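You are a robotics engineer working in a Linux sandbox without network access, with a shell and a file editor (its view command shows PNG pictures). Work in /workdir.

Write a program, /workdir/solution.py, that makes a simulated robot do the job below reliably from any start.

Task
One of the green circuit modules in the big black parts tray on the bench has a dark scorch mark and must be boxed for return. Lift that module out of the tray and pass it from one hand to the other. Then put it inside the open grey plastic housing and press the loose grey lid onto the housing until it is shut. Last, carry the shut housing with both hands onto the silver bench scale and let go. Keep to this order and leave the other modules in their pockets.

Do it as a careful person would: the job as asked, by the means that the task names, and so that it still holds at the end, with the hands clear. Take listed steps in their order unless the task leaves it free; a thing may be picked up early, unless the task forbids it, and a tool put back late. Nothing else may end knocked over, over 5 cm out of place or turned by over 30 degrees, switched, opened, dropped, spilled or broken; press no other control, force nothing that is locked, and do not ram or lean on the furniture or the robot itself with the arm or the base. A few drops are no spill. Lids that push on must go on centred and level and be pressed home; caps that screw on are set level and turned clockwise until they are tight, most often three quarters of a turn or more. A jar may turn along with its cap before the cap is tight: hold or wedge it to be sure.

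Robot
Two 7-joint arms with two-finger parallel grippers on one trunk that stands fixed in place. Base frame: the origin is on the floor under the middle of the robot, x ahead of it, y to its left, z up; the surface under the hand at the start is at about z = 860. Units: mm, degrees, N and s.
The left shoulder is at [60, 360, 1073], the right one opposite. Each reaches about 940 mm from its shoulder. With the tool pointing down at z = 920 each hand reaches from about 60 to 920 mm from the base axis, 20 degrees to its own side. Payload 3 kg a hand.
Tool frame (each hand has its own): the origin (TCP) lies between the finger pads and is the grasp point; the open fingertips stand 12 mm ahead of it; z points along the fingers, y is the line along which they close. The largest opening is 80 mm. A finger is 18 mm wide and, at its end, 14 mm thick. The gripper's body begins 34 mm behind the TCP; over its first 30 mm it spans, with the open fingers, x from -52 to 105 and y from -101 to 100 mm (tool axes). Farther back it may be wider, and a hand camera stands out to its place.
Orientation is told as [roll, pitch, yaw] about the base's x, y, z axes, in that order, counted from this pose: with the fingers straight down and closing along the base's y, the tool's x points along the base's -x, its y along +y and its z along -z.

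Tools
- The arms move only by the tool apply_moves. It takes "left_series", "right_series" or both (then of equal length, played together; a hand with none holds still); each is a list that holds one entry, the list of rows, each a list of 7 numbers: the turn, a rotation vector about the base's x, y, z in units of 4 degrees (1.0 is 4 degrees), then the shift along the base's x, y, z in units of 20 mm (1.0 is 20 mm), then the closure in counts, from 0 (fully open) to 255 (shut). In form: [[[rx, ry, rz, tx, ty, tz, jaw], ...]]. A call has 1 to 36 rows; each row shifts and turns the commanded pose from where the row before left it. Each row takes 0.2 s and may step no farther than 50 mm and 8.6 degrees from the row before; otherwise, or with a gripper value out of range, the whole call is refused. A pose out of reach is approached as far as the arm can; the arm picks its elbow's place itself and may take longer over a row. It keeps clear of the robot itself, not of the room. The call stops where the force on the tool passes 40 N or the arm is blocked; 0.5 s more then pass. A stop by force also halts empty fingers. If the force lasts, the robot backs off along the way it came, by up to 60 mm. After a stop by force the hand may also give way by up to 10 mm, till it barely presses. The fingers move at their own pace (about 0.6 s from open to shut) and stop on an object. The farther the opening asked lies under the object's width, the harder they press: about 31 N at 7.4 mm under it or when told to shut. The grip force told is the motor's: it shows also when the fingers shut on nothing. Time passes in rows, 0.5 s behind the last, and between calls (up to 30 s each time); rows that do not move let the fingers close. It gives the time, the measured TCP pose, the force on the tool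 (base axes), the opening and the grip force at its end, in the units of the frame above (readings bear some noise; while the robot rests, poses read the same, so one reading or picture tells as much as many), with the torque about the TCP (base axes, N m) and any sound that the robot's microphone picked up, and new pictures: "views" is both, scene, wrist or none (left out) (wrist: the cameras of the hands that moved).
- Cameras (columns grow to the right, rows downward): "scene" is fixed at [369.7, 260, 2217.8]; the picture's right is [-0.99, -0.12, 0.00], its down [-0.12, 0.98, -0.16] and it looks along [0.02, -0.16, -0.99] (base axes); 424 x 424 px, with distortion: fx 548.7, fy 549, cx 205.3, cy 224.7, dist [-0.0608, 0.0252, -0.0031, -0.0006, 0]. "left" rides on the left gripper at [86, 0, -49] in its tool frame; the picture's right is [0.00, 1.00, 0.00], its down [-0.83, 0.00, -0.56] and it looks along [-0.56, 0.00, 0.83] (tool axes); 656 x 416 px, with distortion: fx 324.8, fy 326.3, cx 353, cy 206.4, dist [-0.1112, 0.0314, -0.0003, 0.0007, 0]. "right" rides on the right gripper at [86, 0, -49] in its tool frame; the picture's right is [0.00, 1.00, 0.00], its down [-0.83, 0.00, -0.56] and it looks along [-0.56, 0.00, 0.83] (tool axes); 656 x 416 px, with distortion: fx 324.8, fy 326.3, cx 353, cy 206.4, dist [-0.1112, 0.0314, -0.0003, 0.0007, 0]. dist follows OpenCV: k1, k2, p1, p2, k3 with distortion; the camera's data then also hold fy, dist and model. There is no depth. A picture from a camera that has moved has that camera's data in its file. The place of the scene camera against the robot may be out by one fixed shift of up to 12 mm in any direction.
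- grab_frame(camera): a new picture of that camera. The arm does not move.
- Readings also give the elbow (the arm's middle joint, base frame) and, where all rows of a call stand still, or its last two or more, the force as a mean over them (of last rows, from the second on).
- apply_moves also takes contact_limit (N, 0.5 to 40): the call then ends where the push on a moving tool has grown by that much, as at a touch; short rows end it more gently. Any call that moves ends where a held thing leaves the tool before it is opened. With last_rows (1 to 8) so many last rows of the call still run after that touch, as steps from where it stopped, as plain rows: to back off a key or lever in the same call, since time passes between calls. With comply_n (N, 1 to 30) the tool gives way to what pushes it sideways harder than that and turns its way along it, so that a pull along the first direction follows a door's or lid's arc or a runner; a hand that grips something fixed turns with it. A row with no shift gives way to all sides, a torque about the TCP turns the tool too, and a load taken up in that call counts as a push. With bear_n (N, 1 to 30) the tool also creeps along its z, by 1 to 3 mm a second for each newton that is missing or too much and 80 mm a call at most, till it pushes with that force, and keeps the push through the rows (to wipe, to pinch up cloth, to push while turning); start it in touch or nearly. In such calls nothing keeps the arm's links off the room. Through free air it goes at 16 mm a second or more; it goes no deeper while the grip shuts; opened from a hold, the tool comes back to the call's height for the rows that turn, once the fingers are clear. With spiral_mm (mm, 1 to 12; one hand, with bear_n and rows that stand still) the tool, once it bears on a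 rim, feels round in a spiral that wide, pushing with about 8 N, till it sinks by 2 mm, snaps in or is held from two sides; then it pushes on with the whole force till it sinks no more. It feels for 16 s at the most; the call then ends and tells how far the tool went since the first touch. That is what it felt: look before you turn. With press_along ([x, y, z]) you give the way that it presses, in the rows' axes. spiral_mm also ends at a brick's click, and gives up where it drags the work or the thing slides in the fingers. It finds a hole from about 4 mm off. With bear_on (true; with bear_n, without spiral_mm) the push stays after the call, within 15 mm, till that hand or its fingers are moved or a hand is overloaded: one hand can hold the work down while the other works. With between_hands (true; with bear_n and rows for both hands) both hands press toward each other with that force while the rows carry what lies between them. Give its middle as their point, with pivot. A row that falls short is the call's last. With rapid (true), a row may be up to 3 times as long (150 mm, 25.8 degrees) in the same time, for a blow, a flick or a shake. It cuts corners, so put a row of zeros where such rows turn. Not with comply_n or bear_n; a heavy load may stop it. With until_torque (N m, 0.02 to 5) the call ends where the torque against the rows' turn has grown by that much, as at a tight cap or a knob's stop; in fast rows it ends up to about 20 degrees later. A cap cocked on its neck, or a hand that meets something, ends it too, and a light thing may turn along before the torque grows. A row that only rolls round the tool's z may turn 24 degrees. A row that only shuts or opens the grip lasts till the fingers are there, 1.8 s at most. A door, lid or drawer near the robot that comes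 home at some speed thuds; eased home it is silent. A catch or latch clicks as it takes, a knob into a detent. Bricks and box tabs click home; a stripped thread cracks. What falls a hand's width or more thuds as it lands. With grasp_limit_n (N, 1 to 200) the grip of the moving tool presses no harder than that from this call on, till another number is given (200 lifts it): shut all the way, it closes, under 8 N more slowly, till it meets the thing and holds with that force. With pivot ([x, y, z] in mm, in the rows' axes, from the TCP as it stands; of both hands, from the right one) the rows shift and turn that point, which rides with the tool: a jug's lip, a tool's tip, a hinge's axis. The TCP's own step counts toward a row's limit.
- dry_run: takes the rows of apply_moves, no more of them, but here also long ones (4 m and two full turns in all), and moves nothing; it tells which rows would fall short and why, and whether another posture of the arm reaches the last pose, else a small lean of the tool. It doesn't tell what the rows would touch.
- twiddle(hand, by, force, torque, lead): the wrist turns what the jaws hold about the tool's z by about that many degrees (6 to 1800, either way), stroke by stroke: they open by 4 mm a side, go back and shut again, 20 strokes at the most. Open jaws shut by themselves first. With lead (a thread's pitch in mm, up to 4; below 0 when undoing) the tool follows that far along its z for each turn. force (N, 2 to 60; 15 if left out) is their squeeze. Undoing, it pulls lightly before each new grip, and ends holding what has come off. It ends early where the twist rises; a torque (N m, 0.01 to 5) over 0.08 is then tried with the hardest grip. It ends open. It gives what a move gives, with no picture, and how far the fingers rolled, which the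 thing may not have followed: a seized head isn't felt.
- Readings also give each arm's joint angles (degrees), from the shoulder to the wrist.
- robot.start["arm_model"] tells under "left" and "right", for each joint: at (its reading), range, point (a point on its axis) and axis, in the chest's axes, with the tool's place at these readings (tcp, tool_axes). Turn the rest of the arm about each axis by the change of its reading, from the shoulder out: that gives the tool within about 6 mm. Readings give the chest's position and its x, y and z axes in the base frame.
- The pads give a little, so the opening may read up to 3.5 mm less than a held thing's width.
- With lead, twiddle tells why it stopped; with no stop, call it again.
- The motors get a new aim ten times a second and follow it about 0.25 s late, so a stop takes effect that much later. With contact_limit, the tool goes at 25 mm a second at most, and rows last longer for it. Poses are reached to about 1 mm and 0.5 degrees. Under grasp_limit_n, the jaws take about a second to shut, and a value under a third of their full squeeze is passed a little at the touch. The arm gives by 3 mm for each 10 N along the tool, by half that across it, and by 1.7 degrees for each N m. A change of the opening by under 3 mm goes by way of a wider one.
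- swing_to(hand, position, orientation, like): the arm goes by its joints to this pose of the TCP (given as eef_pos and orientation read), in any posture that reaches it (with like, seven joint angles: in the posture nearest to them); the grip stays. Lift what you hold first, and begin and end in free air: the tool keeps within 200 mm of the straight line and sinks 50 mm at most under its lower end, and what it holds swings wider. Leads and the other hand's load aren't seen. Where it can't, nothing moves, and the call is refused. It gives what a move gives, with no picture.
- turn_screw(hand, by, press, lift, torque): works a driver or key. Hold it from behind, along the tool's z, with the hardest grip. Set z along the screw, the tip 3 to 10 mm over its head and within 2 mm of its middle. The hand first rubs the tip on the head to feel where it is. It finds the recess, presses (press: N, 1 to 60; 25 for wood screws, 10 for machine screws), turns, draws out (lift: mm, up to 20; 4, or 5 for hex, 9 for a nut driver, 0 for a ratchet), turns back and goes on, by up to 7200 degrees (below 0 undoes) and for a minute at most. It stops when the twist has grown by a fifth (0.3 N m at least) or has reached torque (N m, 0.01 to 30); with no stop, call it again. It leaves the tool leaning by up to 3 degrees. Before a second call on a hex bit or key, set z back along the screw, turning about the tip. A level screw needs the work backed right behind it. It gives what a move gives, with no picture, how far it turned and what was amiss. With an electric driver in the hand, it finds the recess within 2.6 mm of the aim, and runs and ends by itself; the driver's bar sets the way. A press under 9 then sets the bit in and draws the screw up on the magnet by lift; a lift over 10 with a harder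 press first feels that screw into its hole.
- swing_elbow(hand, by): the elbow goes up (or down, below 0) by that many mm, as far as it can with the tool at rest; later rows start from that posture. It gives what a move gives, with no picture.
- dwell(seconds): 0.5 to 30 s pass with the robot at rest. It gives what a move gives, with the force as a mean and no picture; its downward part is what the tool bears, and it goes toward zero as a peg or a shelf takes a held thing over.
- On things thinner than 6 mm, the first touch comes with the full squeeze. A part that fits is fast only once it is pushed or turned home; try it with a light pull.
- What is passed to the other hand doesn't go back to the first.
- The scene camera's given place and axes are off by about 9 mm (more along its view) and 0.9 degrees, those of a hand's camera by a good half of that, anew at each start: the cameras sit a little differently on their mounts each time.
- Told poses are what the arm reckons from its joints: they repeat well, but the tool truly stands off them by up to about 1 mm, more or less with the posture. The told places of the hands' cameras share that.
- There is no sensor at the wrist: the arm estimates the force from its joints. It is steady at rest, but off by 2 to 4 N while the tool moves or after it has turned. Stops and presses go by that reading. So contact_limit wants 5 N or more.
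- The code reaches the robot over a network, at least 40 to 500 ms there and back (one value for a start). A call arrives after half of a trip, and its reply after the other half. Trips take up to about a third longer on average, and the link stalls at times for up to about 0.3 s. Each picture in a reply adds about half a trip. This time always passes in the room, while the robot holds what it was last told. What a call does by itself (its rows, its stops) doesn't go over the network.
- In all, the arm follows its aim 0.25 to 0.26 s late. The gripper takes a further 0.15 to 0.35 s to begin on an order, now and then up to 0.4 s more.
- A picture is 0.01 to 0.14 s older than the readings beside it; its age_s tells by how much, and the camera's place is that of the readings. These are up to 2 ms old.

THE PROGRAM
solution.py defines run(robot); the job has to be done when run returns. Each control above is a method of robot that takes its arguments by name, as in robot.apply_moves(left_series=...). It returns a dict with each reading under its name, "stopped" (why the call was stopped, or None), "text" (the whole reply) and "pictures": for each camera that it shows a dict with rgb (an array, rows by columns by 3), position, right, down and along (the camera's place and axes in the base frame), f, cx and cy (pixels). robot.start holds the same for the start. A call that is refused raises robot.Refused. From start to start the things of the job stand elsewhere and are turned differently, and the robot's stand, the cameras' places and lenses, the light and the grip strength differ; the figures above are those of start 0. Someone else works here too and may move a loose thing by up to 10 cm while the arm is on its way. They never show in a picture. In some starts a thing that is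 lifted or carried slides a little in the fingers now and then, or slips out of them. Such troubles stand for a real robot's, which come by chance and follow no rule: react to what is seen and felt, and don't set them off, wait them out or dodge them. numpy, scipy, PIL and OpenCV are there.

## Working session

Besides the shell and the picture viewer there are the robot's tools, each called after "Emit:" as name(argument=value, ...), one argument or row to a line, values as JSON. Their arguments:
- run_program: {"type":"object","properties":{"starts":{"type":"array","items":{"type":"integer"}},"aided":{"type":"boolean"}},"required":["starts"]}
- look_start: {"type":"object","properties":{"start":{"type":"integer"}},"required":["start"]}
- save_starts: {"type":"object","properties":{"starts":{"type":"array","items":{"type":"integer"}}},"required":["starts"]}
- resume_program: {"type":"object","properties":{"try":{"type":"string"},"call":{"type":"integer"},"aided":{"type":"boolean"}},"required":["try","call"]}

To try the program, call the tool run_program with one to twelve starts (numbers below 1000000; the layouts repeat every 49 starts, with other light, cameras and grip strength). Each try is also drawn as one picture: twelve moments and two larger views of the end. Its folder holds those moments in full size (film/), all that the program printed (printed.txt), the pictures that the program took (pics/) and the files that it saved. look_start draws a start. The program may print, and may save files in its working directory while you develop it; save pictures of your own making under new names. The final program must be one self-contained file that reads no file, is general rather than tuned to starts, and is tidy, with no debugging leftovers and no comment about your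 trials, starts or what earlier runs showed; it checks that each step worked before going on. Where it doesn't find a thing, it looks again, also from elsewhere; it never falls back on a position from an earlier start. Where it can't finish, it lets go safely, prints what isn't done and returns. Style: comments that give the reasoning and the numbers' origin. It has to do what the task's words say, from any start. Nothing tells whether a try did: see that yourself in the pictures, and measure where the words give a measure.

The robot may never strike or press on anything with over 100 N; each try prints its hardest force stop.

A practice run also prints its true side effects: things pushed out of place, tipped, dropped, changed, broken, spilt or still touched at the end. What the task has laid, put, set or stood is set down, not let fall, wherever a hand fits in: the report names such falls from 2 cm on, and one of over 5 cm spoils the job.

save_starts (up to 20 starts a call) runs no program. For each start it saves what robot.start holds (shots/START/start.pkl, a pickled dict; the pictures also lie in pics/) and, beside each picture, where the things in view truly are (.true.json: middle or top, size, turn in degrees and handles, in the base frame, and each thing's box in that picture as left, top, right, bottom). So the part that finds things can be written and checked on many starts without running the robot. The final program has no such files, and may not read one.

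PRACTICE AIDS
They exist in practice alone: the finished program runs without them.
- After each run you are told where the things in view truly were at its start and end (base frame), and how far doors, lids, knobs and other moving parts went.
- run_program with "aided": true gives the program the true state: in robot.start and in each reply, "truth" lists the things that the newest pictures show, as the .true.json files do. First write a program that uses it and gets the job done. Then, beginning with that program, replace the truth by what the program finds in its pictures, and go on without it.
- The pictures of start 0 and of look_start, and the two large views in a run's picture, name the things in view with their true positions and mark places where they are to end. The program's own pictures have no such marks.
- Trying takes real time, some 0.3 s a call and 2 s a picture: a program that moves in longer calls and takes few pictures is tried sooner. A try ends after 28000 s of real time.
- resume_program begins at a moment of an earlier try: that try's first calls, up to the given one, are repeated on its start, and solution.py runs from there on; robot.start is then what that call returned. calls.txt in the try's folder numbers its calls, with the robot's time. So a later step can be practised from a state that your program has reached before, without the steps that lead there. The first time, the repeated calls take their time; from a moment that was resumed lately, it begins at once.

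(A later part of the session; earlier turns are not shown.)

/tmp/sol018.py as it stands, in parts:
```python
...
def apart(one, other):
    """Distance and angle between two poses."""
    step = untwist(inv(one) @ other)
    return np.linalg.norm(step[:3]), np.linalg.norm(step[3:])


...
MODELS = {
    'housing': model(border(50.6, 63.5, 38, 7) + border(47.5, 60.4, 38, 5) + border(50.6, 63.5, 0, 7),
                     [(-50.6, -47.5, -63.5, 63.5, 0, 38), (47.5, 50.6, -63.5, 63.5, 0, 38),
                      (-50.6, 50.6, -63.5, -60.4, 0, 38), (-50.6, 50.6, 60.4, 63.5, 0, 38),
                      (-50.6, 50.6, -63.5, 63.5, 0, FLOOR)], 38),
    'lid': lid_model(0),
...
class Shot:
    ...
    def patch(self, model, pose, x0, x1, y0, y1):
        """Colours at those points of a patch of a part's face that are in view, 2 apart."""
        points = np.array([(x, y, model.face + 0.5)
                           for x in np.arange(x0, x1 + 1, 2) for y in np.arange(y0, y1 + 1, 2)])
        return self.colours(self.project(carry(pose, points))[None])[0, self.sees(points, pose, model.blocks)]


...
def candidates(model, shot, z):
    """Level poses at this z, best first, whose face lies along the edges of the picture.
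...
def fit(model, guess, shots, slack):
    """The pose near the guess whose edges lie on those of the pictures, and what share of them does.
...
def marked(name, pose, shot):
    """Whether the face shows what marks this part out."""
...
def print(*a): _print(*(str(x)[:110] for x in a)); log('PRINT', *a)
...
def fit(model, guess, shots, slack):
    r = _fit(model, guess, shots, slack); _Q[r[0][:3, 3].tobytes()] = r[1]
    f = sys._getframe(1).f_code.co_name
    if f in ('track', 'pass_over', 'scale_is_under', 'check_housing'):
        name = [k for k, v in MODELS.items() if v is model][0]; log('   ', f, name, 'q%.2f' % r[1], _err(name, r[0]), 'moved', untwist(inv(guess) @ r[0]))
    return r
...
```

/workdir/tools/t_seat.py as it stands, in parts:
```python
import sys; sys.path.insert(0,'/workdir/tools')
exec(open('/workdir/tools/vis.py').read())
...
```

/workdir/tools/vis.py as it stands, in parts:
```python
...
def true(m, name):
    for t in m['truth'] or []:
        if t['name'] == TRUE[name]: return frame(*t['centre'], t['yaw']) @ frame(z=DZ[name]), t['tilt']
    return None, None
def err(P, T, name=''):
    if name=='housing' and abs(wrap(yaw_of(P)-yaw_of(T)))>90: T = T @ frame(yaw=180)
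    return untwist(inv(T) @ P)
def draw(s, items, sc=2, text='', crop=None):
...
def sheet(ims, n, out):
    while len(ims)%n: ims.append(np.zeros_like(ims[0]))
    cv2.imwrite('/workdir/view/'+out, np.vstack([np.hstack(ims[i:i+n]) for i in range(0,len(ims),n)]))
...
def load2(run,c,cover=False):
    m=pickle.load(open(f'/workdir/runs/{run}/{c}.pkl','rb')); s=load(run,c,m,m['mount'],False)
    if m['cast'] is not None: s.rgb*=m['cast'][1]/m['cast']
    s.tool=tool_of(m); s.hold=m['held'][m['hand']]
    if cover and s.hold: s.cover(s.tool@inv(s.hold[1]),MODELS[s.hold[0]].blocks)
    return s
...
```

Emit:
run_program(
  starts=[110,111,112,113,114,115,117,120,121,123,124,125],
  aided=true,
)

```text
start 110: the program ran to its end; ended at 275 s after 129 calls; force stops 0; side effects: none; picture: runs/018_start110/film.png
truly, at the start (base frame, mm): scorched control module middle [684.0, 80.0, 924.0], turned 0.0 degrees; module housing middle [386.0, 42.0, 879.0], turned 153.0 degrees; bench scale middle [471.0, 406.0, 869.0], turned 18.0 degrees; control module middle [787.0, -80.0, 924.0], turned 0.0 degrees; control module middle [684.0, -241.0, 924.0], turned 0.0 degrees; green test button middle [645.0, 367.0, 921.0], slid to -0.0 (shut 0.0, open 4.0); yellow lot label middle [602.0, 105.0, 906.0], turned -90.0 degrees; housing lid middle [450.0, -230.0, 913.0], turned -90.0 degrees; bench scale tare button middle [550.0, 341.0, 879.0], slid to -0.0 (shut 0.0, open 2.0); bench parts tray middle [890.0, -160.0, 912.0], turned 0.0 degrees; control module middle [891.0, -241.0, 924.0], turned 0.0 degrees; duct tape middle [430.0, -230.0, 884.0], turned -90.0 degrees; tester lid middle [796.0, 445.0, 963.0], turned to 0.0 degrees (shut 0.0,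 open 100.0); control module middle [684.0, -400.0, 924.0], turned 0.0 degrees; tester power switch middle [645.0, 525.0, 927.0], turned to 0.0 degrees (shut 0.0, open 90.0); control module middle [890.0, 79.0, 924.0], turned 0.0 degrees
truly, at the end (base frame, mm): scorched control module middle [462.0, 406.0, 897.0], turned 138.0 degrees; module housing middle [459.0, 406.0, 897.0], turned 137.0 degrees; bench scale middle [471.0, 406.0, 869.0], turned 18.0 degrees; housing lid middle [459.0, 406.0, 914.0], turned 137.0 degrees; tester power switch middle [645.0, 525.0, 927.0], turned to 0.0 degrees (shut 0.0, open 90.0); bench scale tare button middle [550.0, 341.0, 879.0], slid to -0.0 (shut 0.0, open 2.0); green test button middle [645.0, 367.0, 921.0], slid to -0.0 (shut 0.0, open 4.0); control module middle [684.0, -400.0, 924.0], turned 0.0 degrees; duct tape middle [430.0, -230.0, 884.0], turned -90.0 degrees; tester lid middle [796.0, 445.0, 963.0], turned to 0.0 degrees (shut 0.0, open 100.0); sprung test probes middle [784.0, 445.0, 935.0], slid to -0.0 (shut 0.0, open 5.0); control module middle [684.0, -241.0, 924.0], turned 0.0 degrees; control module middle [786.0, -400.0, 924.0], turned 0.0 degrees
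truly, parts that move: green test button slides from 0 (shut) to 4 (open) mm: -0 at the start, -0 to -0 on the way, -0 at the end; bench scale tare button slides from 0 (shut) to 2 (open) mm: -0 at the start, -0 to -0 on the way, -0 at the end; tester lid turns from 0 (shut) to 100 (open) degrees: 0 at the start, 0 to 0 on the way, 0 at the end; tester power switch turns from 0 (shut) to 90 (open) degrees: 0 at the start, 0 to 0 on the way, 0 at the end; sprung test probes slides from 0 (shut) to 5 (open) mm: -0 at the start, -0 to -0 on the way, -0 at the end; right bench drawer slides from 0 (shut) to 220 (open) mm: 0 at the start, 0 to 0 on the way, 0 at the end

start 111: the program ran to its end; ended at 1057 s after 442 calls; force stops 0; side effects: none; picture: runs/018_start111/film.png
truly, at the start (base frame, mm): scorched control module middle [684.0, 132.0, 924.0], turned 0.0 degrees; module housing middle [432.0, 47.0, 879.0], turned 30.0 degrees; bench scale middle [411.0, 244.0, 869.0], turned -90.0 degrees; control module middle [684.0, -189.0, 924.0], turned 0.0 degrees; yellow lot label middle [602.0, 157.0, 906.0], turned -90.0 degrees; control module middle [684.0, -348.0, 924.0], turned 0.0 degrees; green test button middle [645.0, 467.0, 921.0], slid to -0.0 (shut 0.0, open 4.0); housing lid middle [450.0, -130.0, 913.0], turned -90.0 degrees; bench scale tare button middle [325.0, 190.0, 879.0], slid to -0.0 (shut 0.0, open 2.0); control module middle [786.0, -348.0, 924.0], turned 0.0 degrees; duct tape middle [430.0, -130.0, 884.0], turned -90.0 degrees; control module middle [787.0, -28.0, 924.0], turned 0.0 degrees; control module middle [891.0, -189.0, 924.0], turned 0.0 degrees; control module middle [890.0, -349.0, 924.0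], turned 0.0 degrees; bench parts tray middle [890.0, -108.0, 912.0], turned 0.0 degrees; tester power switch middle [645.0, 625.0, 927.0], turned to 0.0 degrees (shut 0.0, open 90.0)
truly, at the end (base frame, mm): scorched control module middle [684.0, 132.0, 924.0], turned 0.0 degrees; module housing middle [432.0, 47.0, 879.0], turned 30.0 degrees; bench scale middle [411.0, 244.0, 869.0], turned -90.0 degrees; green test button middle [645.0, 467.0, 921.0], slid to -0.0 (shut 0.0, open 4.0); control module middle [684.0, -348.0, 924.0], turned 0.0 degrees; tester lid middle [796.0, 545.0, 963.0], turned to 0.0 degrees (shut 0.0, open 100.0); housing lid middle [450.0, -130.0, 913.0], turned -90.0 degrees; bench scale tare button middle [325.0, 190.0, 879.0], slid to -0.0 (shut 0.0, open 2.0); duct tape middle [430.0, -130.0, 884.0], turned -90.0 degrees; control module middle [786.0, -348.0, 924.0], turned 0.0 degrees
truly, parts that move: green test button slides from 0 (shut) to 4 (open) mm: -0 at the start, -0 to -0 on the way, -0 at the end; bench scale tare button slides from 0 (shut) to 2 (open) mm: -0 at the start, -0 to -0 on the way, -0 at the end; tester power switch turns from 0 (shut) to 90 (open) degrees: 0 at the start, 0 to 0 on the way, 0 at the end; tester lid turns from 0 (shut) to 100 (open) degrees: 0 at the start, 0 to 0 on the way, 0 at the end; right bench drawer slides from 0 (shut) to 220 (open) mm: 0 at the start, 0 to 0 on the way, 0 at the end; sprung test probes slides from 0 (shut) to 5 (open) mm: -0 at the start, -0 to -0 on the way, -0 at the end
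Setback: the left hand fell short by 127 mm
Setback: the left hand fell short by 136 mm
Setback: the left hand fell short by 133 mm
Setback: the left hand fell short by 136 mm
Setback: the left hand fell short by 141 mm
Setback: the left hand fell short by 140 mm
Setback: the left hand fell short by 135 mm
Setback: the left hand fell short by 137 mm
Setback: the left hand fell short by 137 mm
Setback: the left hand fell short by 136 mm
Setback: the left hand fell short by 139 mm
Setback: the left hand fell short by 137 mm
Not done: finding the parts; passing the module and putting it in the housing; shutting the lid; carrying the housing on

start 112: the program ran to its end; ended at 324 s after 155 calls; force stops 0; side effects: none; picture: runs/018_start112/film.png
truly, at the start (base frame, mm): scorched control module middle [634.0, 170.0, 924.0], turned 0.0 degrees; module housing middle [428.0, 77.0, 879.0], turned -30.0 degrees; bench scale middle [390.0, 300.0, 869.0], turned -90.0 degrees; green test button middle [645.0, 417.0, 921.0], slid to -0.0 (shut 0.0, open 4.0); yellow lot label middle [552.0, 195.0, 906.0], turned -90.0 degrees; control module middle [634.0, -151.0, 924.0], turned 0.0 degrees; housing lid middle [450.0, -180.0, 913.0], turned -90.0 degrees; duct tape middle [430.0, -180.0, 884.0], turned -90.0 degrees; control module middle [737.0, 10.0, 924.0], turned 0.0 degrees; tester power switch middle [645.0, 575.0, 927.0], turned to 0.0 degrees (shut 0.0, open 90.0); tester lid middle [796.0, 495.0, 963.0], turned to 0.0 degrees (shut 0.0, open 100.0); bench scale tare button middle [304.0, 245.0, 879.0], slid to -0.0 (shut 0.0, open 2.0); sprung test probes middle [785.0, 494.0, 935.0], slid to -0.0 (shut 0.0, open 5.0); control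 module middle [634.0, -310.0, 924.0], turned 0.0 degrees; control module middle [736.0, -310.0, 924.0], turned 0.0 degrees; control module middle [841.0, -151.0, 924.0], turned 0.0 degrees
truly, at the end (base frame, mm): scorched control module middle [391.0, 302.0, 897.0], turned 139.0 degrees; module housing middle [390.0, 301.0, 897.0], turned -39.0 degrees; bench scale middle [390.0, 300.0, 869.0], turned -90.0 degrees; tester power switch middle [645.0, 575.0, 927.0], turned to 0.0 degrees (shut 0.0, open 90.0); housing lid middle [390.0, 301.0, 914.0], turned 140.0 degrees; green test button middle [645.0, 417.0, 921.0], slid to -0.0 (shut 0.0, open 4.0); control module middle [634.0, -310.0, 924.0], turned 0.0 degrees; bench scale tare button middle [304.0, 245.0, 879.0], slid to -0.0 (shut 0.0, open 2.0); duct tape middle [430.0, -180.0, 884.0], turned -90.0 degrees; tester lid middle [796.0, 495.0, 963.0], turned to 0.0 degrees (shut 0.0, open 100.0); sprung test probes middle [785.0, 494.0, 935.0], slid to -0.0 (shut 0.0, open 5.0); control module middle [736.0, -310.0, 924.0], turned 0.0 degrees; yellow lot label middle [552.0, 195.0, 906.0], turned -90.0 degrees
truly, parts that move: green test button slides from 0 (shut) to 4 (open) mm: -0 at the start, -0 to -0 on the way, -0 at the end; tester power switch turns from 0 (shut) to 90 (open) degrees: 0 at the start, 0 to 0 on the way, 0 at the end; tester lid turns from 0 (shut) to 100 (open) degrees: 0 at the start, 0 to 0 on the way, 0 at the end; bench scale tare button slides from 0 (shut) to 2 (open) mm: -0 at the start, -0 to -0 on the way, -0 at the end; sprung test probes slides from 0 (shut) to 5 (open) mm: -0 at the start, -0 to -0 on the way, -0 at the end; right bench drawer slides from 0 (shut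) to 220 (open) mm: 0 at the start, 0 to 0 on the way, 0 at the end

start 113: the program ran to its end; ended at 641 s after 283 calls; force stops 2, the hardest at 52 N; side effects: none; picture: runs/018_start113/film.png
truly, at the start (base frame, mm): scorched control module middle [640.0, 220.0, 924.0], turned 0.0 degrees; module housing middle [364.0, 50.0, 879.0], turned 127.0 degrees; bench scale middle [397.0, 253.0, 869.0], turned 93.0 degrees; control module middle [640.0, -101.0, 924.0], turned 0.0 degrees; control module middle [743.0, 60.0, 924.0], turned 0.0 degrees; control module middle [640.0, -260.0, 924.0], turned 0.0 degrees; control module middle [847.0, -101.0, 924.0], turned 0.0 degrees; control module middle [742.0, -260.0, 924.0], turned 0.0 degrees; housing lid middle [450.0, -130.0, 913.0], turned -90.0 degrees; bench parts tray middle [846.0, -20.0, 912.0], turned 0.0 degrees; green test button middle [645.0, 467.0, 921.0], slid to -0.0 (shut 0.0, open 4.0); yellow lot label middle [558.0, 245.0, 906.0], turned -90.0 degrees; bench scale tare button middle [480.0, 313.0, 879.0], slid to -0.0 (shut 0.0, open 2.0); control module middle [846.0, -261.0, 924.0], turned 0.0 degrees; duct tape middle [430.0, -130.0, 884.0], turned -90.0 degrees; control module middle [949.0, -101.0, 924.0], turned 0.0 degrees
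truly, at the end (base frame, mm): scorched control module middle [363.0, 56.0, 879.0], turned -53.0 degrees; module housing middle [363.0, 53.0, 879.0], turned 127.0 degrees; bench scale middle [397.0, 253.0, 869.0], turned 93.0 degrees; green test button middle [645.0, 467.0, 921.0], slid to -0.0 (shut 0.0, open 4.0); tester power switch middle [645.0, 625.0, 927.0], turned to 0.0 degrees (shut 0.0, open 90.0); bench scale tare button middle [480.0, 313.0, 879.0], slid to -0.0 (shut 0.0, open 2.0); yellow lot label middle [558.0, 245.0, 906.0], turned -90.0 degrees; control module middle [640.0, -260.0, 924.0], turned 0.0 degrees; housing lid middle [491.0, -170.0, 899.0], turned -92.0 degrees; tester lid middle [796.0, 545.0, 963.0], turned to 0.0 degrees (shut 0.0, open 100.0); duct tape middle [430.0, -130.0, 884.0], turned -90.0 degrees; control module middle [742.0, -260.0, 924.0], turned 0.0 degrees
truly, parts that move: green test button slides from 0 (shut) to 4 (open) mm: -0 at the start, -0 to -0 on the way, -0 at the end; bench scale tare button slides from 0 (shut) to 2 (open) mm: -0 at the start, -0 to -0 on the way, -0 at the end; tester power switch turns from 0 (shut) to 90 (open) degrees: 0 at the start, 0 to 0 on the way, 0 at the end; tester lid turns from 0 (shut) to 100 (open) degrees: 0 at the start, 0 to 0 on the way, 0 at the end; sprung test probes slides from 0 (shut) to 5 (open) mm: -0 at the start, -0 to -0 on the way, -0 at the end; right bench drawer slides from 0 (shut) to 220 (open) mm: 0 at the start, 0 to 0 on the way, 0 at the end
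Setback: the views of the housing disagree
Setback: the views of the housing disagree
Setback: the views of the housing disagree
Setback: the views of the housing disagree
Setback: the module met the housing on its way in
Setback: the housing is not where it was
Setback: a move was stopped (stopped in row 5 (right hand): the held thing left the tool; the commanded pose is now the
Setback: the right hand has missed the lid
Setback: a move was stopped (stopped in row 5 (right hand): the held thing left the tool; the commanded pose is now the
Setback: the right hand has missed the lid
Setback: a move was stopped (stopped in row 5 (right hand): the force on the tool passed its limit at 47 N (the reading
Setback: a move was stopped (stopped in row 14 (right hand): the force on the tool passed its limit at 52 N (the readin
Not done: shutting the lid; carrying the housing onto the scale

start 114: the program ran to its end; ended at 517 s after 176 calls; force stops 0; side effects: none; picture: runs/018_start114/film.png
truly, at the start (base frame, mm): scorched control module middle [633.0, 120.0, 924.0], turned 0.0 degrees; module housing middle [359.0, 107.0, 879.0], turned 15.0 degrees; bench scale middle [419.0, 423.0, 869.0], turned -122.0 degrees; green test button middle [645.0, 367.0, 921.0], slid to -0.0 (shut 0.0, open 4.0); control module middle [633.0, -201.0, 924.0], turned 0.0 degrees; yellow lot label middle [551.0, 145.0, 906.0], turned -90.0 degrees; control module middle [736.0, -40.0, 924.0], turned 0.0 degrees; tester power switch middle [645.0, 525.0, 927.0], turned to 0.0 degrees (shut 0.0, open 90.0); housing lid middle [450.0, -230.0, 913.0], turned -90.0 degrees; control module middle [840.0, -201.0, 924.0], turned 0.0 degrees; control module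 middle [633.0, -360.0, 924.0], turned 0.0 degrees; bench parts tray middle [839.0, -120.0, 912.0], turned 0.0 degrees; duct tape middle [430.0, -230.0, 884.0], turned -90.0 degrees; control module middle [735.0, -360.0, 924.0], turned 0.0 degrees; tester lid middle [796.0, 445.0, 963.0], turned to 0.0 degrees (shut 0.0, open 100.0); sprung test probes middle [785.0, 444.0, 935.0], slid to -0.0 (shut 0.0, open 5.0)
truly, at the end (base frame, mm): scorched control module middle [421.0, 424.0, 897.0], turned -164.0 degrees; module housing middle [419.0, 423.0, 897.0], turned 15.0 degrees; bench scale middle [419.0, 423.0, 869.0], turned -122.0 degrees; housing lid middle [419.0, 423.0, 914.0], turned -165.0 degrees; bench scale tare button middle [317.0, 422.0, 879.0], slid to -0.0 (shut 0.0, open 2.0); tester power switch middle [645.0, 525.0, 927.0], turned to 0.0 degrees (shut 0.0, open 90.0); control module middle [633.0, -360.0, 924.0], turned 0.0 degrees; green test button middle [645.0, 367.0, 921.0], slid to -0.0 (shut 0.0, open 4.0); duct tape middle [430.0, -230.0, 884.0], turned -90.0 degrees; control module middle [735.0, -360.0, 924.0], turned 0.0 degrees; tester lid middle [796.0, 445.0, 963.0], turned to 0.0 degrees (shut 0.0, open 100.0); control module middle [633.0, -201.0, 924.0], turned 0.0 degrees
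truly, parts that move: green test button slides from 0 (shut) to 4 (open) mm: -0 at the start, -0 to -0 on the way, -0 at the end; tester power switch turns from 0 (shut) to 90 (open) degrees: 0 at the start, 0 to 0 on the way, 0 at the end; tester lid turns from 0 (shut) to 100 (open) degrees: 0 at the start, 0 to 0 on the way, 0 at the end; sprung test probes slides from 0 (shut) to 5 (open) mm: -0 at the start, -0 to -0 on the way, -0 at the end; bench scale tare button slides from 0 (shut) to 2 (open) mm: -0 at the start, -0 to -0 on the way, -0 at the end; right bench drawer slides from 0 (shut) to 220 (open) mm: 0 at the start, 0 to 0 on the way, 0 at the end; middle bench drawer slides from 0 (shut) to 220 (open) mm: 0 at the start, 0 to 0 on the way, 0 at the end
Setback: a move was stopped (stopped in row 9 (left hand): the held thing left the tool; the commanded pose is now the 
Setback: the lid met the housing too soon
Setback: the lid has shifted in the right hand

start 115: the program ran to its end; ended at 394 s after 190 calls; force stops 0; side effects: none; picture: runs/018_start115/film.png
truly, at the start (base frame, mm): scorched control module middle [626.0, 70.0, 924.0], turned 0.0 degrees; module housing middle [379.0, -17.0, 879.0], turned 32.0 degrees; bench scale middle [382.0, 200.0, 869.0], turned -90.0 degrees; green test button middle [645.0, 317.0, 921.0], slid to -0.0 (shut 0.0, open 4.0); yellow lot label middle [544.0, 95.0, 906.0], turned -90.0 degrees; housing lid middle [450.0, -280.0, 913.0], turned -90.0 degrees; control module middle [626.0, -251.0, 924.0], turned 0.0 degrees; tester lid middle [796.0, 395.0, 963.0], turned to 0.0 degrees (shut 0.0, open 100.0); sprung test probes middle [784.0, 395.0, 935.0], slid to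 -0.0 (shut 0.0, open 5.0); duct tape middle [430.0, -280.0, 884.0], turned -90.0 degrees; control module middle [832.0, 69.0, 924.0], turned 0.0 degrees; tester power switch middle [645.0, 475.0, 927.0], turned to 0.0 degrees (shut 0.0, open 90.0); control module middle [626.0, -410.0, 924.0], turned 0.0 degrees; control module middle [729.0, -90.0, 924.0], turned 0.0 degrees; bench scale tare button middle [296.0, 145.0, 879.0], slid to -0.0 (shut 0.0, open 2.0); control module middle [728.0, -410.0, 924.0], turned 0.0 degrees
truly, at the end (base frame, mm): scorched control module middle [388.0, 200.0, 897.0], turned -146.0 degrees; module housing middle [386.0, 198.0, 897.0], turned 33.0 degrees; bench scale middle [382.0, 200.0, 869.0], turned -90.0 degrees; control module middle [626.0, -410.0, 924.0], turned 0.0 degrees; duct tape middle [430.0, -280.0, 884.0], turned -90.0 degrees; green test button middle [645.0, 317.0, 921.0], slid to -0.0 (shut 0.0, open 4.0); control module middle [728.0, -410.0, 924.0], turned 0.0 degrees; control module middle [626.0, -251.0, 924.0], turned 0.0 degrees; housing lid middle [386.0, 198.0, 914.0], turned -146.0 degrees; tester lid middle [796.0, 395.0, 963.0], turned to 0.0 degrees (shut 0.0, open 100.0); middle bench drawer middle [412.0, 690.0, 693.0], slid to 0.0 (shut 0.0, open 220.0)
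truly, parts that move: green test button slides from 0 (shut) to 4 (open) mm: -0 at the start, -0 to -0 on the way, -0 at the end; tester lid turns from 0 (shut) to 100 (open) degrees: 0 at the start, 0 to 0 on the way, 0 at the end; sprung test probes slides from 0 (shut) to 5 (open) mm: -0 at the start, -0 to -0 on the way, -0 at the end; tester power switch turns from 0 (shut) to 90 (open) degrees: 0 at the start, 0 to 0 on the way, 0 at the end; bench scale tare button slides from 0 (shut) to 2 (open) mm: -0 at the start, -0 to -0 on the way, -0 at the end; right bench drawer slides from 0 (shut) to 220 (open) mm: 0 at the start, 0 to 0 on the way, 0 at the end; middle bench drawer slides from 0 (shut) to 220 (open) mm: 0 at the start, 0 to 0 on the way, 0 at the end
Setback: the module has shifted in the right hand
Setback: the housing does not stand on the scale
Setback: there is no room to work at the housing
Setback: there is no room to work at the housing
Setback: there is no room to work at the housing
Setback: there is no room to work at the housing
Setback: there is no room to work at the housing
Setback: there is no room to work at the housing
Setback: there is no room to work at the housing
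Setback: there is no room to work at the housing
Setback: there is no room to work at the housing
Setback: there is no room to work at the housing
Not done: carrying the housing onto the scale

start 117: the program ran to its end; ended at 349 s after 129 calls; force stops 0; side effects: none; picture: runs/018_start117/film.png
truly, at the start (base frame, mm): scorched control module middle [727.0, 120.0, 924.0], turned 0.0 degrees; module housing middle [392.0, 28.0, 879.0], turned -100.0 degrees; bench scale middle [452.0, 395.0, 869.0], turned -100.0 degrees; control module middle [727.0, -201.0, 924.0], turned 0.0 degrees; control module middle [727.0, -360.0, 924.0], turned 0.0 degrees; housing lid middle [450.0, -230.0, 913.0], turned -90.0 degrees; green test button middle [645.0, 367.0, 921.0], slid to -0.0 (shut 0.0, open 4.0); control module middle [829.0, -360.0, 924.0], turned 0.0 degrees; duct tape middle [430.0, -230.0, 884.0], turned -90.0 degrees; yellow lot label middle [645.0, 145.0, 906.0], turned -90.0 degrees; control module middle [830.0, -40.0, 924.0], turned 0.0 degrees; bench scale tare button middle [358.0, 355.0, 879.0], slid to -0.0 (shut 0.0, open 2.0); control module middle [934.0, -201.0, 924.0], turned 0.0 degrees; tester power switch middle [645.0, 525.0, 927.0], turned to 0.0 degrees (shut 0.0, open 90.0); control module middle [933.0, -361.0, 924.0], turned 0.0 degrees; tester lid middle [796.0, 445.0, 963.0], turned to 0.0 degrees (shut 0.0, open 100.0)
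truly, at the end (base frame, mm): scorched control module middle [450.0, 395.0, 897.0], turned -126.0 degrees; module housing middle [451.0, 394.0, 897.0], turned -127.0 degrees; bench scale middle [452.0, 395.0, 869.0], turned -100.0 degrees; housing lid middle [451.0, 394.0, 914.0], turned -127.0 degrees; tester power switch middle [645.0, 525.0, 927.0], turned to 0.0 degrees (shut 0.0, open 90.0); bench scale tare button middle [358.0, 355.0, 879.0], slid to -0.0 (shut 0.0, open 2.0); green test button middle [645.0, 367.0, 921.0], slid to -0.0 (shut 0.0, open 4.0); duct tape middle [430.0, -230.0, 884.0], turned -90.0 degrees; control module middle [727.0, -360.0, 924.0], turned 0.0 degrees; tester lid middle [796.0, 445.0, 963.0], turned to 0.0 degrees (shut 0.0, open 100.0); sprung test probes middle [785.0, 444.0, 935.0], slid to -0.0 (shut 0.0, open 5.0)
truly, parts that move: green test button slides from 0 (shut) to 4 (open) mm: -0 at the start, -0 to -0 on the way, -0 at the end; bench scale tare button slides from 0 (shut) to 2 (open) mm: -0 at the start, -0 to -0 on the way, -0 at the end; tester power switch turns from 0 (shut) to 90 (open) degrees: 0 at the start, 0 to 0 on the way, 0 at the end; tester lid turns from 0 (shut) to 100 (open) degrees: 0 at the start, 0 to 0 on the way, 0 at the end; sprung test probes slides from 0 (shut) to 5 (open) mm: -0 at the start, -0 to -0 on the way, -0 at the end; right bench drawer slides from 0 (shut) to 220 (open) mm: 0 at the start, 0 to 0 on the way, 0 at the end

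start 120: the program ran to its end; ended at 358 s after 140 calls; force stops 0; side effects: none; picture: runs/018_start120/film.png
truly, at the start (base frame, mm): scorched control module middle [684.0, 53.0, 924.0], turned 0.0 degrees; module housing middle [355.0, -80.0, 879.0], turned -102.0 degrees; bench scale middle [429.0, 130.0, 869.0], turned 163.0 degrees; housing lid middle [450.0, -230.0, 913.0], turned -90.0 degrees; control module middle [684.0, -268.0, 924.0], turned 0.0 degrees; control module middle [684.0, -427.0, 924.0], turned 0.0 degrees; duct tape middle [430.0, -230.0, 884.0], turned -90.0 degrees; green test button middle [645.0, 367.0, 921.0], slid to -0.0 (shut 0.0, open 4.0); yellow lot label middle [602.0, 78.0, 906.0], turned -90.0 degrees; control module middle [786.0, -427.0, 924.0], turned 0.0 degrees; tester lid middle [796.0, 445.0, 963.0], turned to 0.0 degrees (shut 0.0, open 100.0); bench scale tare button middle [401.0, 228.0, 879.0], slid to -0.0 (shut 0.0, open 2.0); sprung test probes middle [784.0, 445.0, 935.0], slid to -0.0 (shut 0.0, open 5.0); tester power switch middle [645.0, 525.0, 927.0], turned to 0.0 degrees (shut 0.0, open 90.0); control module middle [890.0, 52.0, 924.0], turned 0.0 degrees; control module middle [787.0, -107.0, 924.0], turned 0.0 degrees
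truly, at the end (base frame, mm): scorched control module middle [428.0, 129.0, 897.0], turned -116.0 degrees; module housing middle [430.0, 128.0, 897.0], turned -116.0 degrees; bench scale middle [429.0, 130.0, 869.0], turned 163.0 degrees; control module middle [684.0, -427.0, 924.0], turned 0.0 degrees; green test button middle [645.0, 367.0, 921.0], slid to -0.0 (shut 0.0, open 4.0); duct tape middle [430.0, -230.0, 884.0], turned -90.0 degrees; bench scale tare button middle [401.0, 228.0, 879.0], slid to -0.0 (shut 0.0, open 2.0); control module middle [684.0, -268.0, 924.0], turned 0.0 degrees; tester lid middle [796.0, 445.0, 963.0], turned to 0.0 degrees (shut 0.0, open 100.0); control module middle [786.0, -427.0, 924.0], turned 0.0 degrees; housing lid middle [430.0, 128.0, 914.0], turned -116.0 degrees
truly, parts that move: green test button slides from 0 (shut) to 4 (open) mm: -0 at the start, -0 to -0 on the way, -0 at the end; tester lid turns from 0 (shut) to 100 (open) degrees: 0 at the start, 0 to 0 on the way, 0 at the end; bench scale tare button slides from 0 (shut) to 2 (open) mm: -0 at the start, -0 to -0 on the way, -0 at the end; sprung test probes slides from 0 (shut) to 5 (open) mm: -0 at the start, -0 to -0 on the way, -0 at the end; tester power switch turns from 0 (shut) to 90 (open) degrees: 0 at the start, 0 to 0 on the way, 0 at the end; right bench drawer slides from 0 (shut) to 220 (open) mm: 0 at the start, 0 to 0 on the way, 0 at the end
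Setback: a move was stopped (stopped in row 5 (left hand): the held thing left the tool; the commanded pose is now the

start 121: the program ran to its end; ended at 271 s after 128 calls; force stops 0; side effects: none; picture: runs/018_start121/film.png
truly, at the start (base frame, mm): scorched control module middle [685.0, 220.0, 924.0], turned 0.0 degrees; module housing middle [395.0, 96.0, 879.0], turned -11.0 degrees; bench scale middle [349.0, 393.0, 869.0], turned 150.0 degrees; green test button middle [595.0, 467.0, 921.0], slid to -0.0 (shut 0.0, open 4.0); yellow lot label middle [603.0, 245.0, 906.0], turned -90.0 degrees; control module middle [685.0, -101.0, 924.0], turned 0.0 degrees; tester power switch middle [595.0, 625.0, 927.0], turned to 0.0 degrees (shut 0.0, open 90.0); housing lid middle [400.0, -130.0, 913.0], turned -90.0 degrees; tester lid middle [746.0, 545.0, 963.0], turned to 0.0 degrees (shut 0.0, open 100.0); sprung test probes middle [734.0, 545.0, 935.0], slid to -0.0 (shut 0.0, open 5.0); control module middle [685.0, -260.0, 924.0], turned 0.0 degrees; duct tape middle [380.0, -130.0, 884.0], turned -90.0 degrees; control module middle [788.0, 60.0, 924.0], turned 0.0 degrees; control module middle [787.0, -260.0, 924.0], turned 0.0 degrees; control module middle [892.0, -101.0, 924.0], turned 0.0 degrees
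truly, at the end (base frame, mm): scorched control module middle [354.0, 390.0, 897.0], turned 156.0 degrees; module housing middle [352.0, 390.0, 897.0], turned -25.0 degrees; bench scale middle [349.0, 393.0, 869.0], turned 150.0 degrees; bench scale tare button middle [344.0, 495.0, 879.0], slid to -0.0 (shut 0.0, open 2.0); housing lid middle [352.0, 390.0, 914.0], turned 156.0 degrees; green test button middle [595.0, 467.0, 921.0], slid to -0.0 (shut 0.0, open 4.0); tester power switch middle [595.0, 625.0, 927.0], turned to 0.0 degrees (shut 0.0, open 90.0); tester lid middle [746.0, 545.0, 963.0], turned to 0.0 degrees (shut 0.0, open 100.0); sprung test probes middle [734.0, 545.0, 935.0], slid to -0.0 (shut 0.0, open 5.0); yellow lot label middle [603.0, 245.0, 906.0], turned -90.0 degrees; control module middle [685.0, -260.0, 924.0], turned 0.0 degrees; duct tape middle [380.0, -130.0, 884.0], turned -90.0 degrees
truly, parts that move: green test button slides from 0 (shut) to 4 (open) mm: -0 at the start, -0 to -0 on the way, -0 at the end; tester power switch turns from 0 (shut) to 90 (open) degrees: 0 at the start, 0 to 0 on the way, 0 at the end; tester lid turns from 0 (shut) to 100 (open) degrees: 0 at the start, 0 to 0 on the way, 0 at the end; sprung test probes slides from 0 (shut) to 5 (open) mm: -0 at the start, -0 to -0 on the way, -0 at the end; bench scale tare button slides from 0 (shut) to 2 (open) mm: -0 at the start, -0 to -0 on the way, -0 at the end; right bench drawer slides from 0 (shut) to 220 (open) mm: 0 at the start, 0 to 0 on the way, 0 at the end; middle bench drawer slides from 0 (shut) to 220 (open) mm: 0 at the start, 0 to 0 on the way, 0 at the end

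start 123: the program ran to its end; ended at 677 s after 264 calls; force stops 0; side effects: none; picture: runs/018_start123/film.png
truly, at the start (base frame, mm): scorched control module middle [778.0, 220.0, 924.0], turned 0.0 degrees; module housing middle [492.0, 155.0, 879.0], turned 47.0 degrees; bench scale middle [523.0, 421.0, 869.0], turned -31.0 degrees; housing lid middle [500.0, -130.0, 913.0], turned -90.0 degrees; duct tape middle [480.0, -130.0, 884.0], turned -90.0 degrees; bench scale tare button middle [526.0, 319.0, 879.0], slid to -0.0 (shut 0.0, open 2.0); control module middle [778.0, -101.0, 924.0], turned 0.0 degrees; yellow lot label middle [696.0, 245.0, 906.0], turned -90.0 degrees; green test button middle [695.0, 467.0, 921.0], slid to -0.0 (shut 0.0, open 4.0); control module middle [778.0, -260.0, 924.0], turned 0.0 degrees; control module middle [881.0, 60.0, 924.0], turned 0.0 degrees
truly, at the end (base frame, mm): scorched control module middle [529.0, 424.0, 897.0], turned 34.0 degrees; module housing middle [527.0, 427.0, 897.0], turned 35.0 degrees; bench scale middle [523.0, 421.0, 869.0], turned -31.0 degrees; housing lid middle [527.0, 427.0, 914.0], turned 35.0 degrees; bench scale tare button middle [526.0, 319.0, 879.0], slid to -0.0 (shut 0.0, open 2.0); green test button middle [695.0, 467.0, 921.0], slid to -0.0 (shut 0.0, open 4.0); tester power switch middle [695.0, 625.0, 927.0], turned to 0.0 degrees (shut 0.0, open 90.0); duct tape middle [480.0, -130.0, 884.0], turned -90.0 degrees; yellow lot label middle [696.0, 245.0, 906.0], turned -90.0 degrees; tester lid middle [846.0, 545.0, 963.0], turned to 0.0 degrees (shut 0.0, open 100.0)
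truly, parts that move: bench scale tare button slides from 0 (shut) to 2 (open) mm: -0 at the start, -0 to -0 on the way, -0 at the end; green test button slides from 0 (shut) to 4 (open) mm: -0 at the start, -0 to -0 on the way, -0 at the end; tester power switch turns from 0 (shut) to 90 (open) degrees: 0 at the start, 0 to 0 on the way, 0 at the end; tester lid turns from 0 (shut) to 100 (open) degrees: 0 at the start, 0 to 0 on the way, 0 at the end; sprung test probes slides from 0 (shut) to 5 (open) mm: -0 at the start, -0 to -0 on the way, -0 at the end
Setback: a move was stopped (stopped in row 7 (right hand): the held thing left the tool; the commanded pose is now the
Setback: the module is not where it was
Setback: the module has shifted in the right hand
Setback: the module has shifted in the right hand
Setback: the module has shifted in the right hand
Setback: a move was stopped (stopped in row 3 (right hand): the held thing left the tool; the commanded pose is now the

start 124: the program ran to its end; ended at 348 s after 141 calls; force stops 0; side effects: none; picture: runs/018_start124/film.png
truly, at the start (base frame, mm): scorched control module middle [734.0, 52.0, 924.0], turned 0.0 degrees; module housing middle [541.0, -72.0, 879.0], turned -61.0 degrees; bench scale middle [472.0, 264.0, 869.0], turned 119.0 degrees; bench scale tare button middle [521.0, 354.0, 879.0], slid to -0.0 (shut 0.0, open 2.0); yellow lot label middle [652.0, 77.0, 906.0], turned -90.0 degrees; green test button middle [695.0, 367.0, 921.0], slid to -0.0 (shut 0.0, open 4.0); housing lid middle [500.0, -230.0, 913.0], turned -90.0 degrees; duct tape middle [480.0, -230.0, 884.0], turned -90.0 degrees; control module middle [734.0, -269.0, 924.0], turned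 0.0 degrees; tester power switch middle [695.0, 525.0, 927.0], turned to 0.0 degrees (shut 0.0, open 90.0); control module middle [734.0, -428.0, 924.0], turned 0.0 degrees; tester lid middle [846.0, 445.0, 963.0], turned to 0.0 degrees (shut 0.0, open 100.0); sprung test probes middle [835.0, 444.0, 935.0], slid to -0.0 (shut 0.0, open 5.0); control module middle [837.0, -108.0, 924.0], turned 0.0 degrees
truly, at the end (base frame, mm): scorched control module middle [471.0, 266.0, 897.0], turned -47.0 degrees; module housing middle [472.0, 266.0, 897.0], turned -47.0 degrees; bench scale middle [472.0, 264.0, 869.0], turned 119.0 degrees; bench scale tare button middle [521.0, 354.0, 879.0], slid to -0.0 (shut 0.0, open 2.0); tester power switch middle [695.0, 525.0, 927.0], turned to 0.0 degrees (shut 0.0, open 90.0); housing lid middle [472.0, 266.0, 914.0], turned -47.0 degrees; duct tape middle [480.0, -230.0, 884.0], turned -90.0 degrees; green test button middle [695.0, 367.0, 921.0], slid to -0.0 (shut 0.0, open 4.0); control module middle [734.0, -428.0, 924.0], turned 0.0 degrees; control module middle [734.0, -269.0, 924.0], turned 0.0 degrees
truly, parts that move: bench scale tare button slides from 0 (shut) to 2 (open) mm: -0 at the start, -0 to -0 on the way, -0 at the end; green test button slides from 0 (shut) to 4 (open) mm: -0 at the start, -0 to -0 on the way, -0 at the end; tester power switch turns from 0 (shut) to 90 (open) degrees: 0 at the start, 0 to 0 on the way, 0 at the end; tester lid turns from 0 (shut) to 100 (open) degrees: 0 at the start, 0 to 0 on the way, 0 at the end; sprung test probes slides from 0 (shut) to 5 (open) mm: -0 at the start, -0 to -0 on the way, -0 at the end
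Setback: the fingers met something on their way to the housing

start 125: the program ran to its end; ended at 301 s after 144 calls; force stops 0; side effects: none; picture: runs/018_start125/film.png
truly, at the start (base frame, mm): scorched control module middle [684.0, 208.0, 924.0], turned 0.0 degrees; module housing middle [421.0, 8.0, 879.0], turned -134.0 degrees; bench scale middle [462.0, 467.0, 869.0], turned -176.0 degrees; control module middle [684.0, -113.0, 924.0], turned 0.0 degrees; control module middle [684.0, -272.0, 924.0], turned 0.0 degrees; housing lid middle [450.0, -180.0, 913.0], turned -90.0 degrees; control module middle [787.0, 48.0, 924.0], turned 0.0 degrees; control module middle [786.0, -272.0, 924.0], turned 0.0 degrees; green test button middle [645.0, 417.0, 921.0], slid to -0.0 (shut 0.0, open 4.0); duct tape middle [430.0, -180.0, 884.0], turned -90.0 degrees; yellow lot label middle [602.0, 233.0, 906.0], turned -90.0 degrees; control module middle [891.0, -113.0, 924.0], turned 0.0 degrees; bench parts tray middle [890.0, -32.0, 912.0], turned 0.0 degrees; tester power switch middle [645.0, 575.0, 927.0], turned to 0.0 degrees (shut 0.0, open 90.0); control module middle [890.0, -273.0, 924.0], turned 0.0 degrees; bench scale tare button middle [401.0, 549.0, 879.0], slid to -0.0 (shut 0.0, open 2.0)
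truly, at the end (base frame, mm): scorched control module middle [460.0, 472.0, 897.0], turned -147.0 degrees; module housing middle [461.0, 471.0, 897.0], turned -147.0 degrees; bench scale middle [462.0, 467.0, 869.0], turned -176.0 degrees; housing lid middle [461.0, 471.0, 914.0], turned -147.0 degrees; bench scale tare button middle [401.0, 549.0, 879.0], slid to -0.0 (shut 0.0, open 2.0); tester power switch middle [645.0, 575.0, 927.0], turned to 0.0 degrees (shut 0.0, open 90.0); green test button middle [645.0, 417.0, 921.0], slid to -0.0 (shut 0.0, open 4.0); duct tape middle [430.0, -180.0, 884.0], turned -90.0 degrees; control module middle [684.0, -272.0, 924.0], turned 0.0 degrees; yellow lot label middle [602.0, 233.0, 906.0], turned -90.0 degrees; tester lid middle [796.0, 495.0, 963.0], turned to 0.0 degrees (shut 0.0, open 100.0)
truly, parts that move: green test button slides from 0 (shut) to 4 (open) mm: -0 at the start, -0 to -0 on the way, -0 at the end; tester power switch turns from 0 (shut) to 90 (open) degrees: 0 at the start, 0 to 0 on the way, 0 at the end; bench scale tare button slides from 0 (shut) to 2 (open) mm: -0 at the start, -0 to -0 on the way, -0 at the end; tester lid turns from 0 (shut) to 100 (open) degrees: 0 at the start, 0 to 0 on the way, 0 at the end; sprung test probes slides from 0 (shut) to 5 (open) mm: -0 at the start, -0 to -0 on the way, -0 at the end; right bench drawer slides from 0 (shut) to 220 (open) mm: 0 at the start, 0 to 0 on the way, 0 at the end; middle bench drawer slides from 0 (shut) to 220 (open) mm: 0 at the start, 0 to 0 on the way, 0 at the end
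```

```bash
cd /workdir; cp solution.py /tmp/sol018.py; sed 's/ F\[[^]]*\]//' runs/018_start111/log.txt | head -64 | cut -c1-170
```

```text
1 t2 get_bearings.look_at.travel.park.move 9 r [419, -500, 1112] w80.0 J[-4, -32, -15, 142, -8, 68, -14]  
2 t4 get_bearings.look_at.travel.move 4 l [480, 301, 1258] w80.0 J[4, -6, 3, 95, 3, 116, 7]  
3 PIC left get_bearings.look_at  | module ([684.0, 132.0, 924.0], 0.0, 0) | housing ([432.0, 47.0, 879.0], 30.0, 0) | scale ([411.0, 244.0, 869.0], -90.0, 0) | lid ([450.
4 t6 get_bearings.locate.hunches.look_at.travel.move 5 l [497, 105, 1217] w80.0 J[13, 7, 13, 87, 10, 110, 28]  
5 PIC left get_bearings.locate.hunches.look_at  
    spot housing 4 q0.57 err [  5.  -11.5  -1.8] yaw -0.9 tilt 0.1/0 cpu 1
6 t9 get_bearings.locate.look_at.travel.move 5 l [504, 40, 1016] w80.0 J[17, 22, 15, 97, 12, 92, 29]  
7 PIC left get_bearings.locate.look_at  
    spot housing 1 q0.82 err [-5.2  6.2 -2.7] yaw -0.9 tilt 0.2/0 cpu 0
8 t12 get_bearings.look_at.travel.move 9 l [488, 5, 1005] w80.0 J[24, 28, 20, 88, -7, 99, 5]  
9 PIC left get_bearings.look_at  
10 t15 get_bearings.look_at.travel.move 9 l [450, -17, 1016] w80.0 J[28, 22, 26, 98, -23, 94, -20]  
11 PIC left get_bearings.look_at  
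12 t19 get_bearings.look_at.travel.move 16 l [448, 46, 1068] w80.0 J[17, -11, 23, 132, -4, 53, -123]  
13 PIC left get_bearings.look_at  
14 t25 get_bearings.look_at.travel.move 24 l [418, 44, 1067] w80.0 J[1, -13, 38, 130, 12, 64, 33]  
15 PIC left get_bearings.look_at  
16 t31 get_bearings.locate.look_at.travel.park.move 11 l [419, 530, 1114] w80.0 J[-17, -29, -7, 141, -4, 68, -22]  
17 t34 get_bearings.locate.look_at.travel.move 13 r [502, 44, 1016] w80.0 J[23, 30, 16, 85, 12, 93, 37]  
18 PIC right get_bearings.locate.look_at  
    spot housing 1 q0.83 err [-1.5  2.4 -6.7] yaw -0.8 tilt 0.1/0 cpu 0
19 t37 get_bearings.look_at.travel.move 9 r [482, 85, 1005] w80.0 J[32, 41, 20, 68, -6, 106, 12]  
20 PIC right get_bearings.look_at  
21 t40 get_bearings.look_at.travel.move 10 r [445, 107, 1012] w80.0 J[38, 36, 24, 77, -25, 103, -16]  
22 PIC right get_bearings.look_at  
23 t44 get_bearings.look_at.travel.move 16 r [443, 43, 1064] w80.0 J[13, 0, 35, 121, -10, 56, -111]  
24 PIC right get_bearings.look_at  
25 t50 get_bearings.look_at.travel.move 24 r [412, 46, 1064] w80.0 J[14, 0, 34, 119, 3, 64, 47]  
26 PIC right get_bearings.look_at  
27 t55 get_bearings.locate.hunches.look_at.travel.move 7 r [478, -169, 1218] w80.0 J[2, -2, 18, 97, 10, 109, 20]  
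28 PIC right get_bearings.locate.hunches.look_at  
    spot lid 9 q0.62 err [ 0.9 -0.8  2.3] yaw -0.2 tilt 2.7/0 cpu 13
29 t70 get_bearings.locate.look_at.travel.move 4 r [455, -131, 1056] w80.0 J[6, -10, 22, 130, 9, 68, 23]  
30 PIC right get_bearings.locate.look_at  
    spot lid 3 q0.62 err [-0.6 -0.1  0.4] yaw -0.6 tilt 0.7/0 cpu 12
31 t86 get_bearings.locate.hunches.look_at.travel.park.move 9 r [420, -500, 1112] w80.0 J[-13, -31, -8, 142, -4, 68, -18]  
32 t89 get_bearings.locate.hunches.look_at.travel.move 10 l [478, 112, 1218] w80.0 J[1, 3, 25, 92, 11, 109, 28]  
33 PIC left get_bearings.locate.hunches.look_at  
    spot scale 0 cpu 1
34 t94 get_bearings.locate.hunches.look_at.travel.move 7 l [479, 388, 1218] w80.0 J[-12, -8, 8, 103, -1, 110, -4]  
35 PIC left get_bearings.locate.hunches.look_at  
    spot scale 0 cpu 1
36 t99 get_bearings.locate.hunches.look_at.travel.move 13 l [474, -150, 1218] w80.0 J[20, 27, 34, 66, 11, 95, 82]  
37 PIC left get_bearings.locate.hunches.look_at  
    spot scale 0 cpu 1
38 t104 get_bearings.locate.hunches.look_at.travel.move 14 l [359, -264, 1180] w80.0 J[33, 22, 38, 80, -9, 72, 66]  
PRINT Setback: the left hand fell short by 127 mm
39 t105 back_off 1 l [359, -264, 1181] w80.0 J[33, 22, 38, 80, -9, 72, 66] r [421, -500, 1113] F[-1, 2, -1] w80.0 J[-12, -31, -8, 142, -4, 68, -18]  
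40 t108 get_bearings.look_at.travel.move 13 l [480, 300, 1258] w80.0 J[-2, -6, 8, 95, 4, 116, 6]  
41 PIC left get_bearings.look_at  
42 t111 get_bearings.locate.look_at.travel.move 8 l [496, 46, 1012] w80.0 J[12, 21, 19, 100, 11, 90, 30]  
43 PIC left get_bearings.locate.look_at  
    spot housing 1 q0.79 err [-1.6 -0.8 -0.1] yaw -0.9 tilt 0.0/0 cpu 0
44 t114 get_bearings.look_at.travel.move 9 l [481, 9, 1007] w80.0 J[20, 27, 24, 91, -8, 98, 6]  
45 PIC left get_bearings.look_at  
46 t116 get_bearings.look_at.travel.move 9 l [442, -13, 1019] w80.0 J[22, 22, 32, 99, -24, 95, -19]  
47 PIC left get_bearings.look_at  
48 t120 get_bearings.look_at.travel.move 16 l [441, 51, 1070] w80.0 J[12, -14, 28, 134, -1, 53, -125]  
49 PIC left get_bearings.look_at  
50 t126 get_bearings.look_at.travel.move 24 l [410, 48, 1070] w80.0 J[-9, -17, 46, 131, 16, 66, 29]  
51 PIC left get_bearings.look_at  
52 t133 get_bearings.locate.look_at.travel.park.move 11 l [420, 529, 1112] w80.0 J[-26, -28, 1, 141, 0, 68, -26]  
53 t137 get_bearings.locate.look_at.travel.move 13 r [495, 48, 1019] w80.0 J[17, 30, 24, 86, 10, 92, 40]  
54 PIC right get_bearings.locate.look_at  
```

```bash
cd /workdir && rm -f view/*.png; cat > /tmp/t3.py <<'EOF'
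import sys; sys.path.insert(0,'/workdir/tools')
from vis import *
ims=[]
for c in ('c033','c035'):
    s=load2('018_start111',c); T,_=true(s.m,'scale'); M=MODELS['scale']
    P,q=fit(M,T,[s],(4,4,1.5,.7,.7,2.5))
    g=lambda *a: np.median(s.patch(M,P,*a)[:,1])
    print(c,q,err(P,T),marked('scale',P,s),g(48,62,-91,-80),g(35,43,-95,-75),[ (np.round(apart(x,T)).tolist()) for x in itertools.islice(candidates(M,s,860),6)])
    ims.append(draw(s,[(M,P,(0,0,255))],1))
sheet(ims,2,'a.png')
EOF
OMP_NUM_THREADS=1 python3 /tmp/t3.py
```

```text
c033 0.6559678383705124 [-0.3  2.2  2.3 -0.4  0.2 -1.5] False 180.4834 224.58301 [[4.0, 0.0], [12.0, 180.0], [57.0, 180.0], [57.0, 0.0], [75.0, 180.0], [168.0, 180.0]]
c035 0.6409226891786186 [-3.2 -2.4  2.5 -0.3 -0.6 -1.1] False 148.05615 172.86719 [[5.0, 0.0], [5.0, 180.0], [420.0, 90.0], [404.0, 90.0], [419.0, 0.0], [427.0, 90.0]]
```

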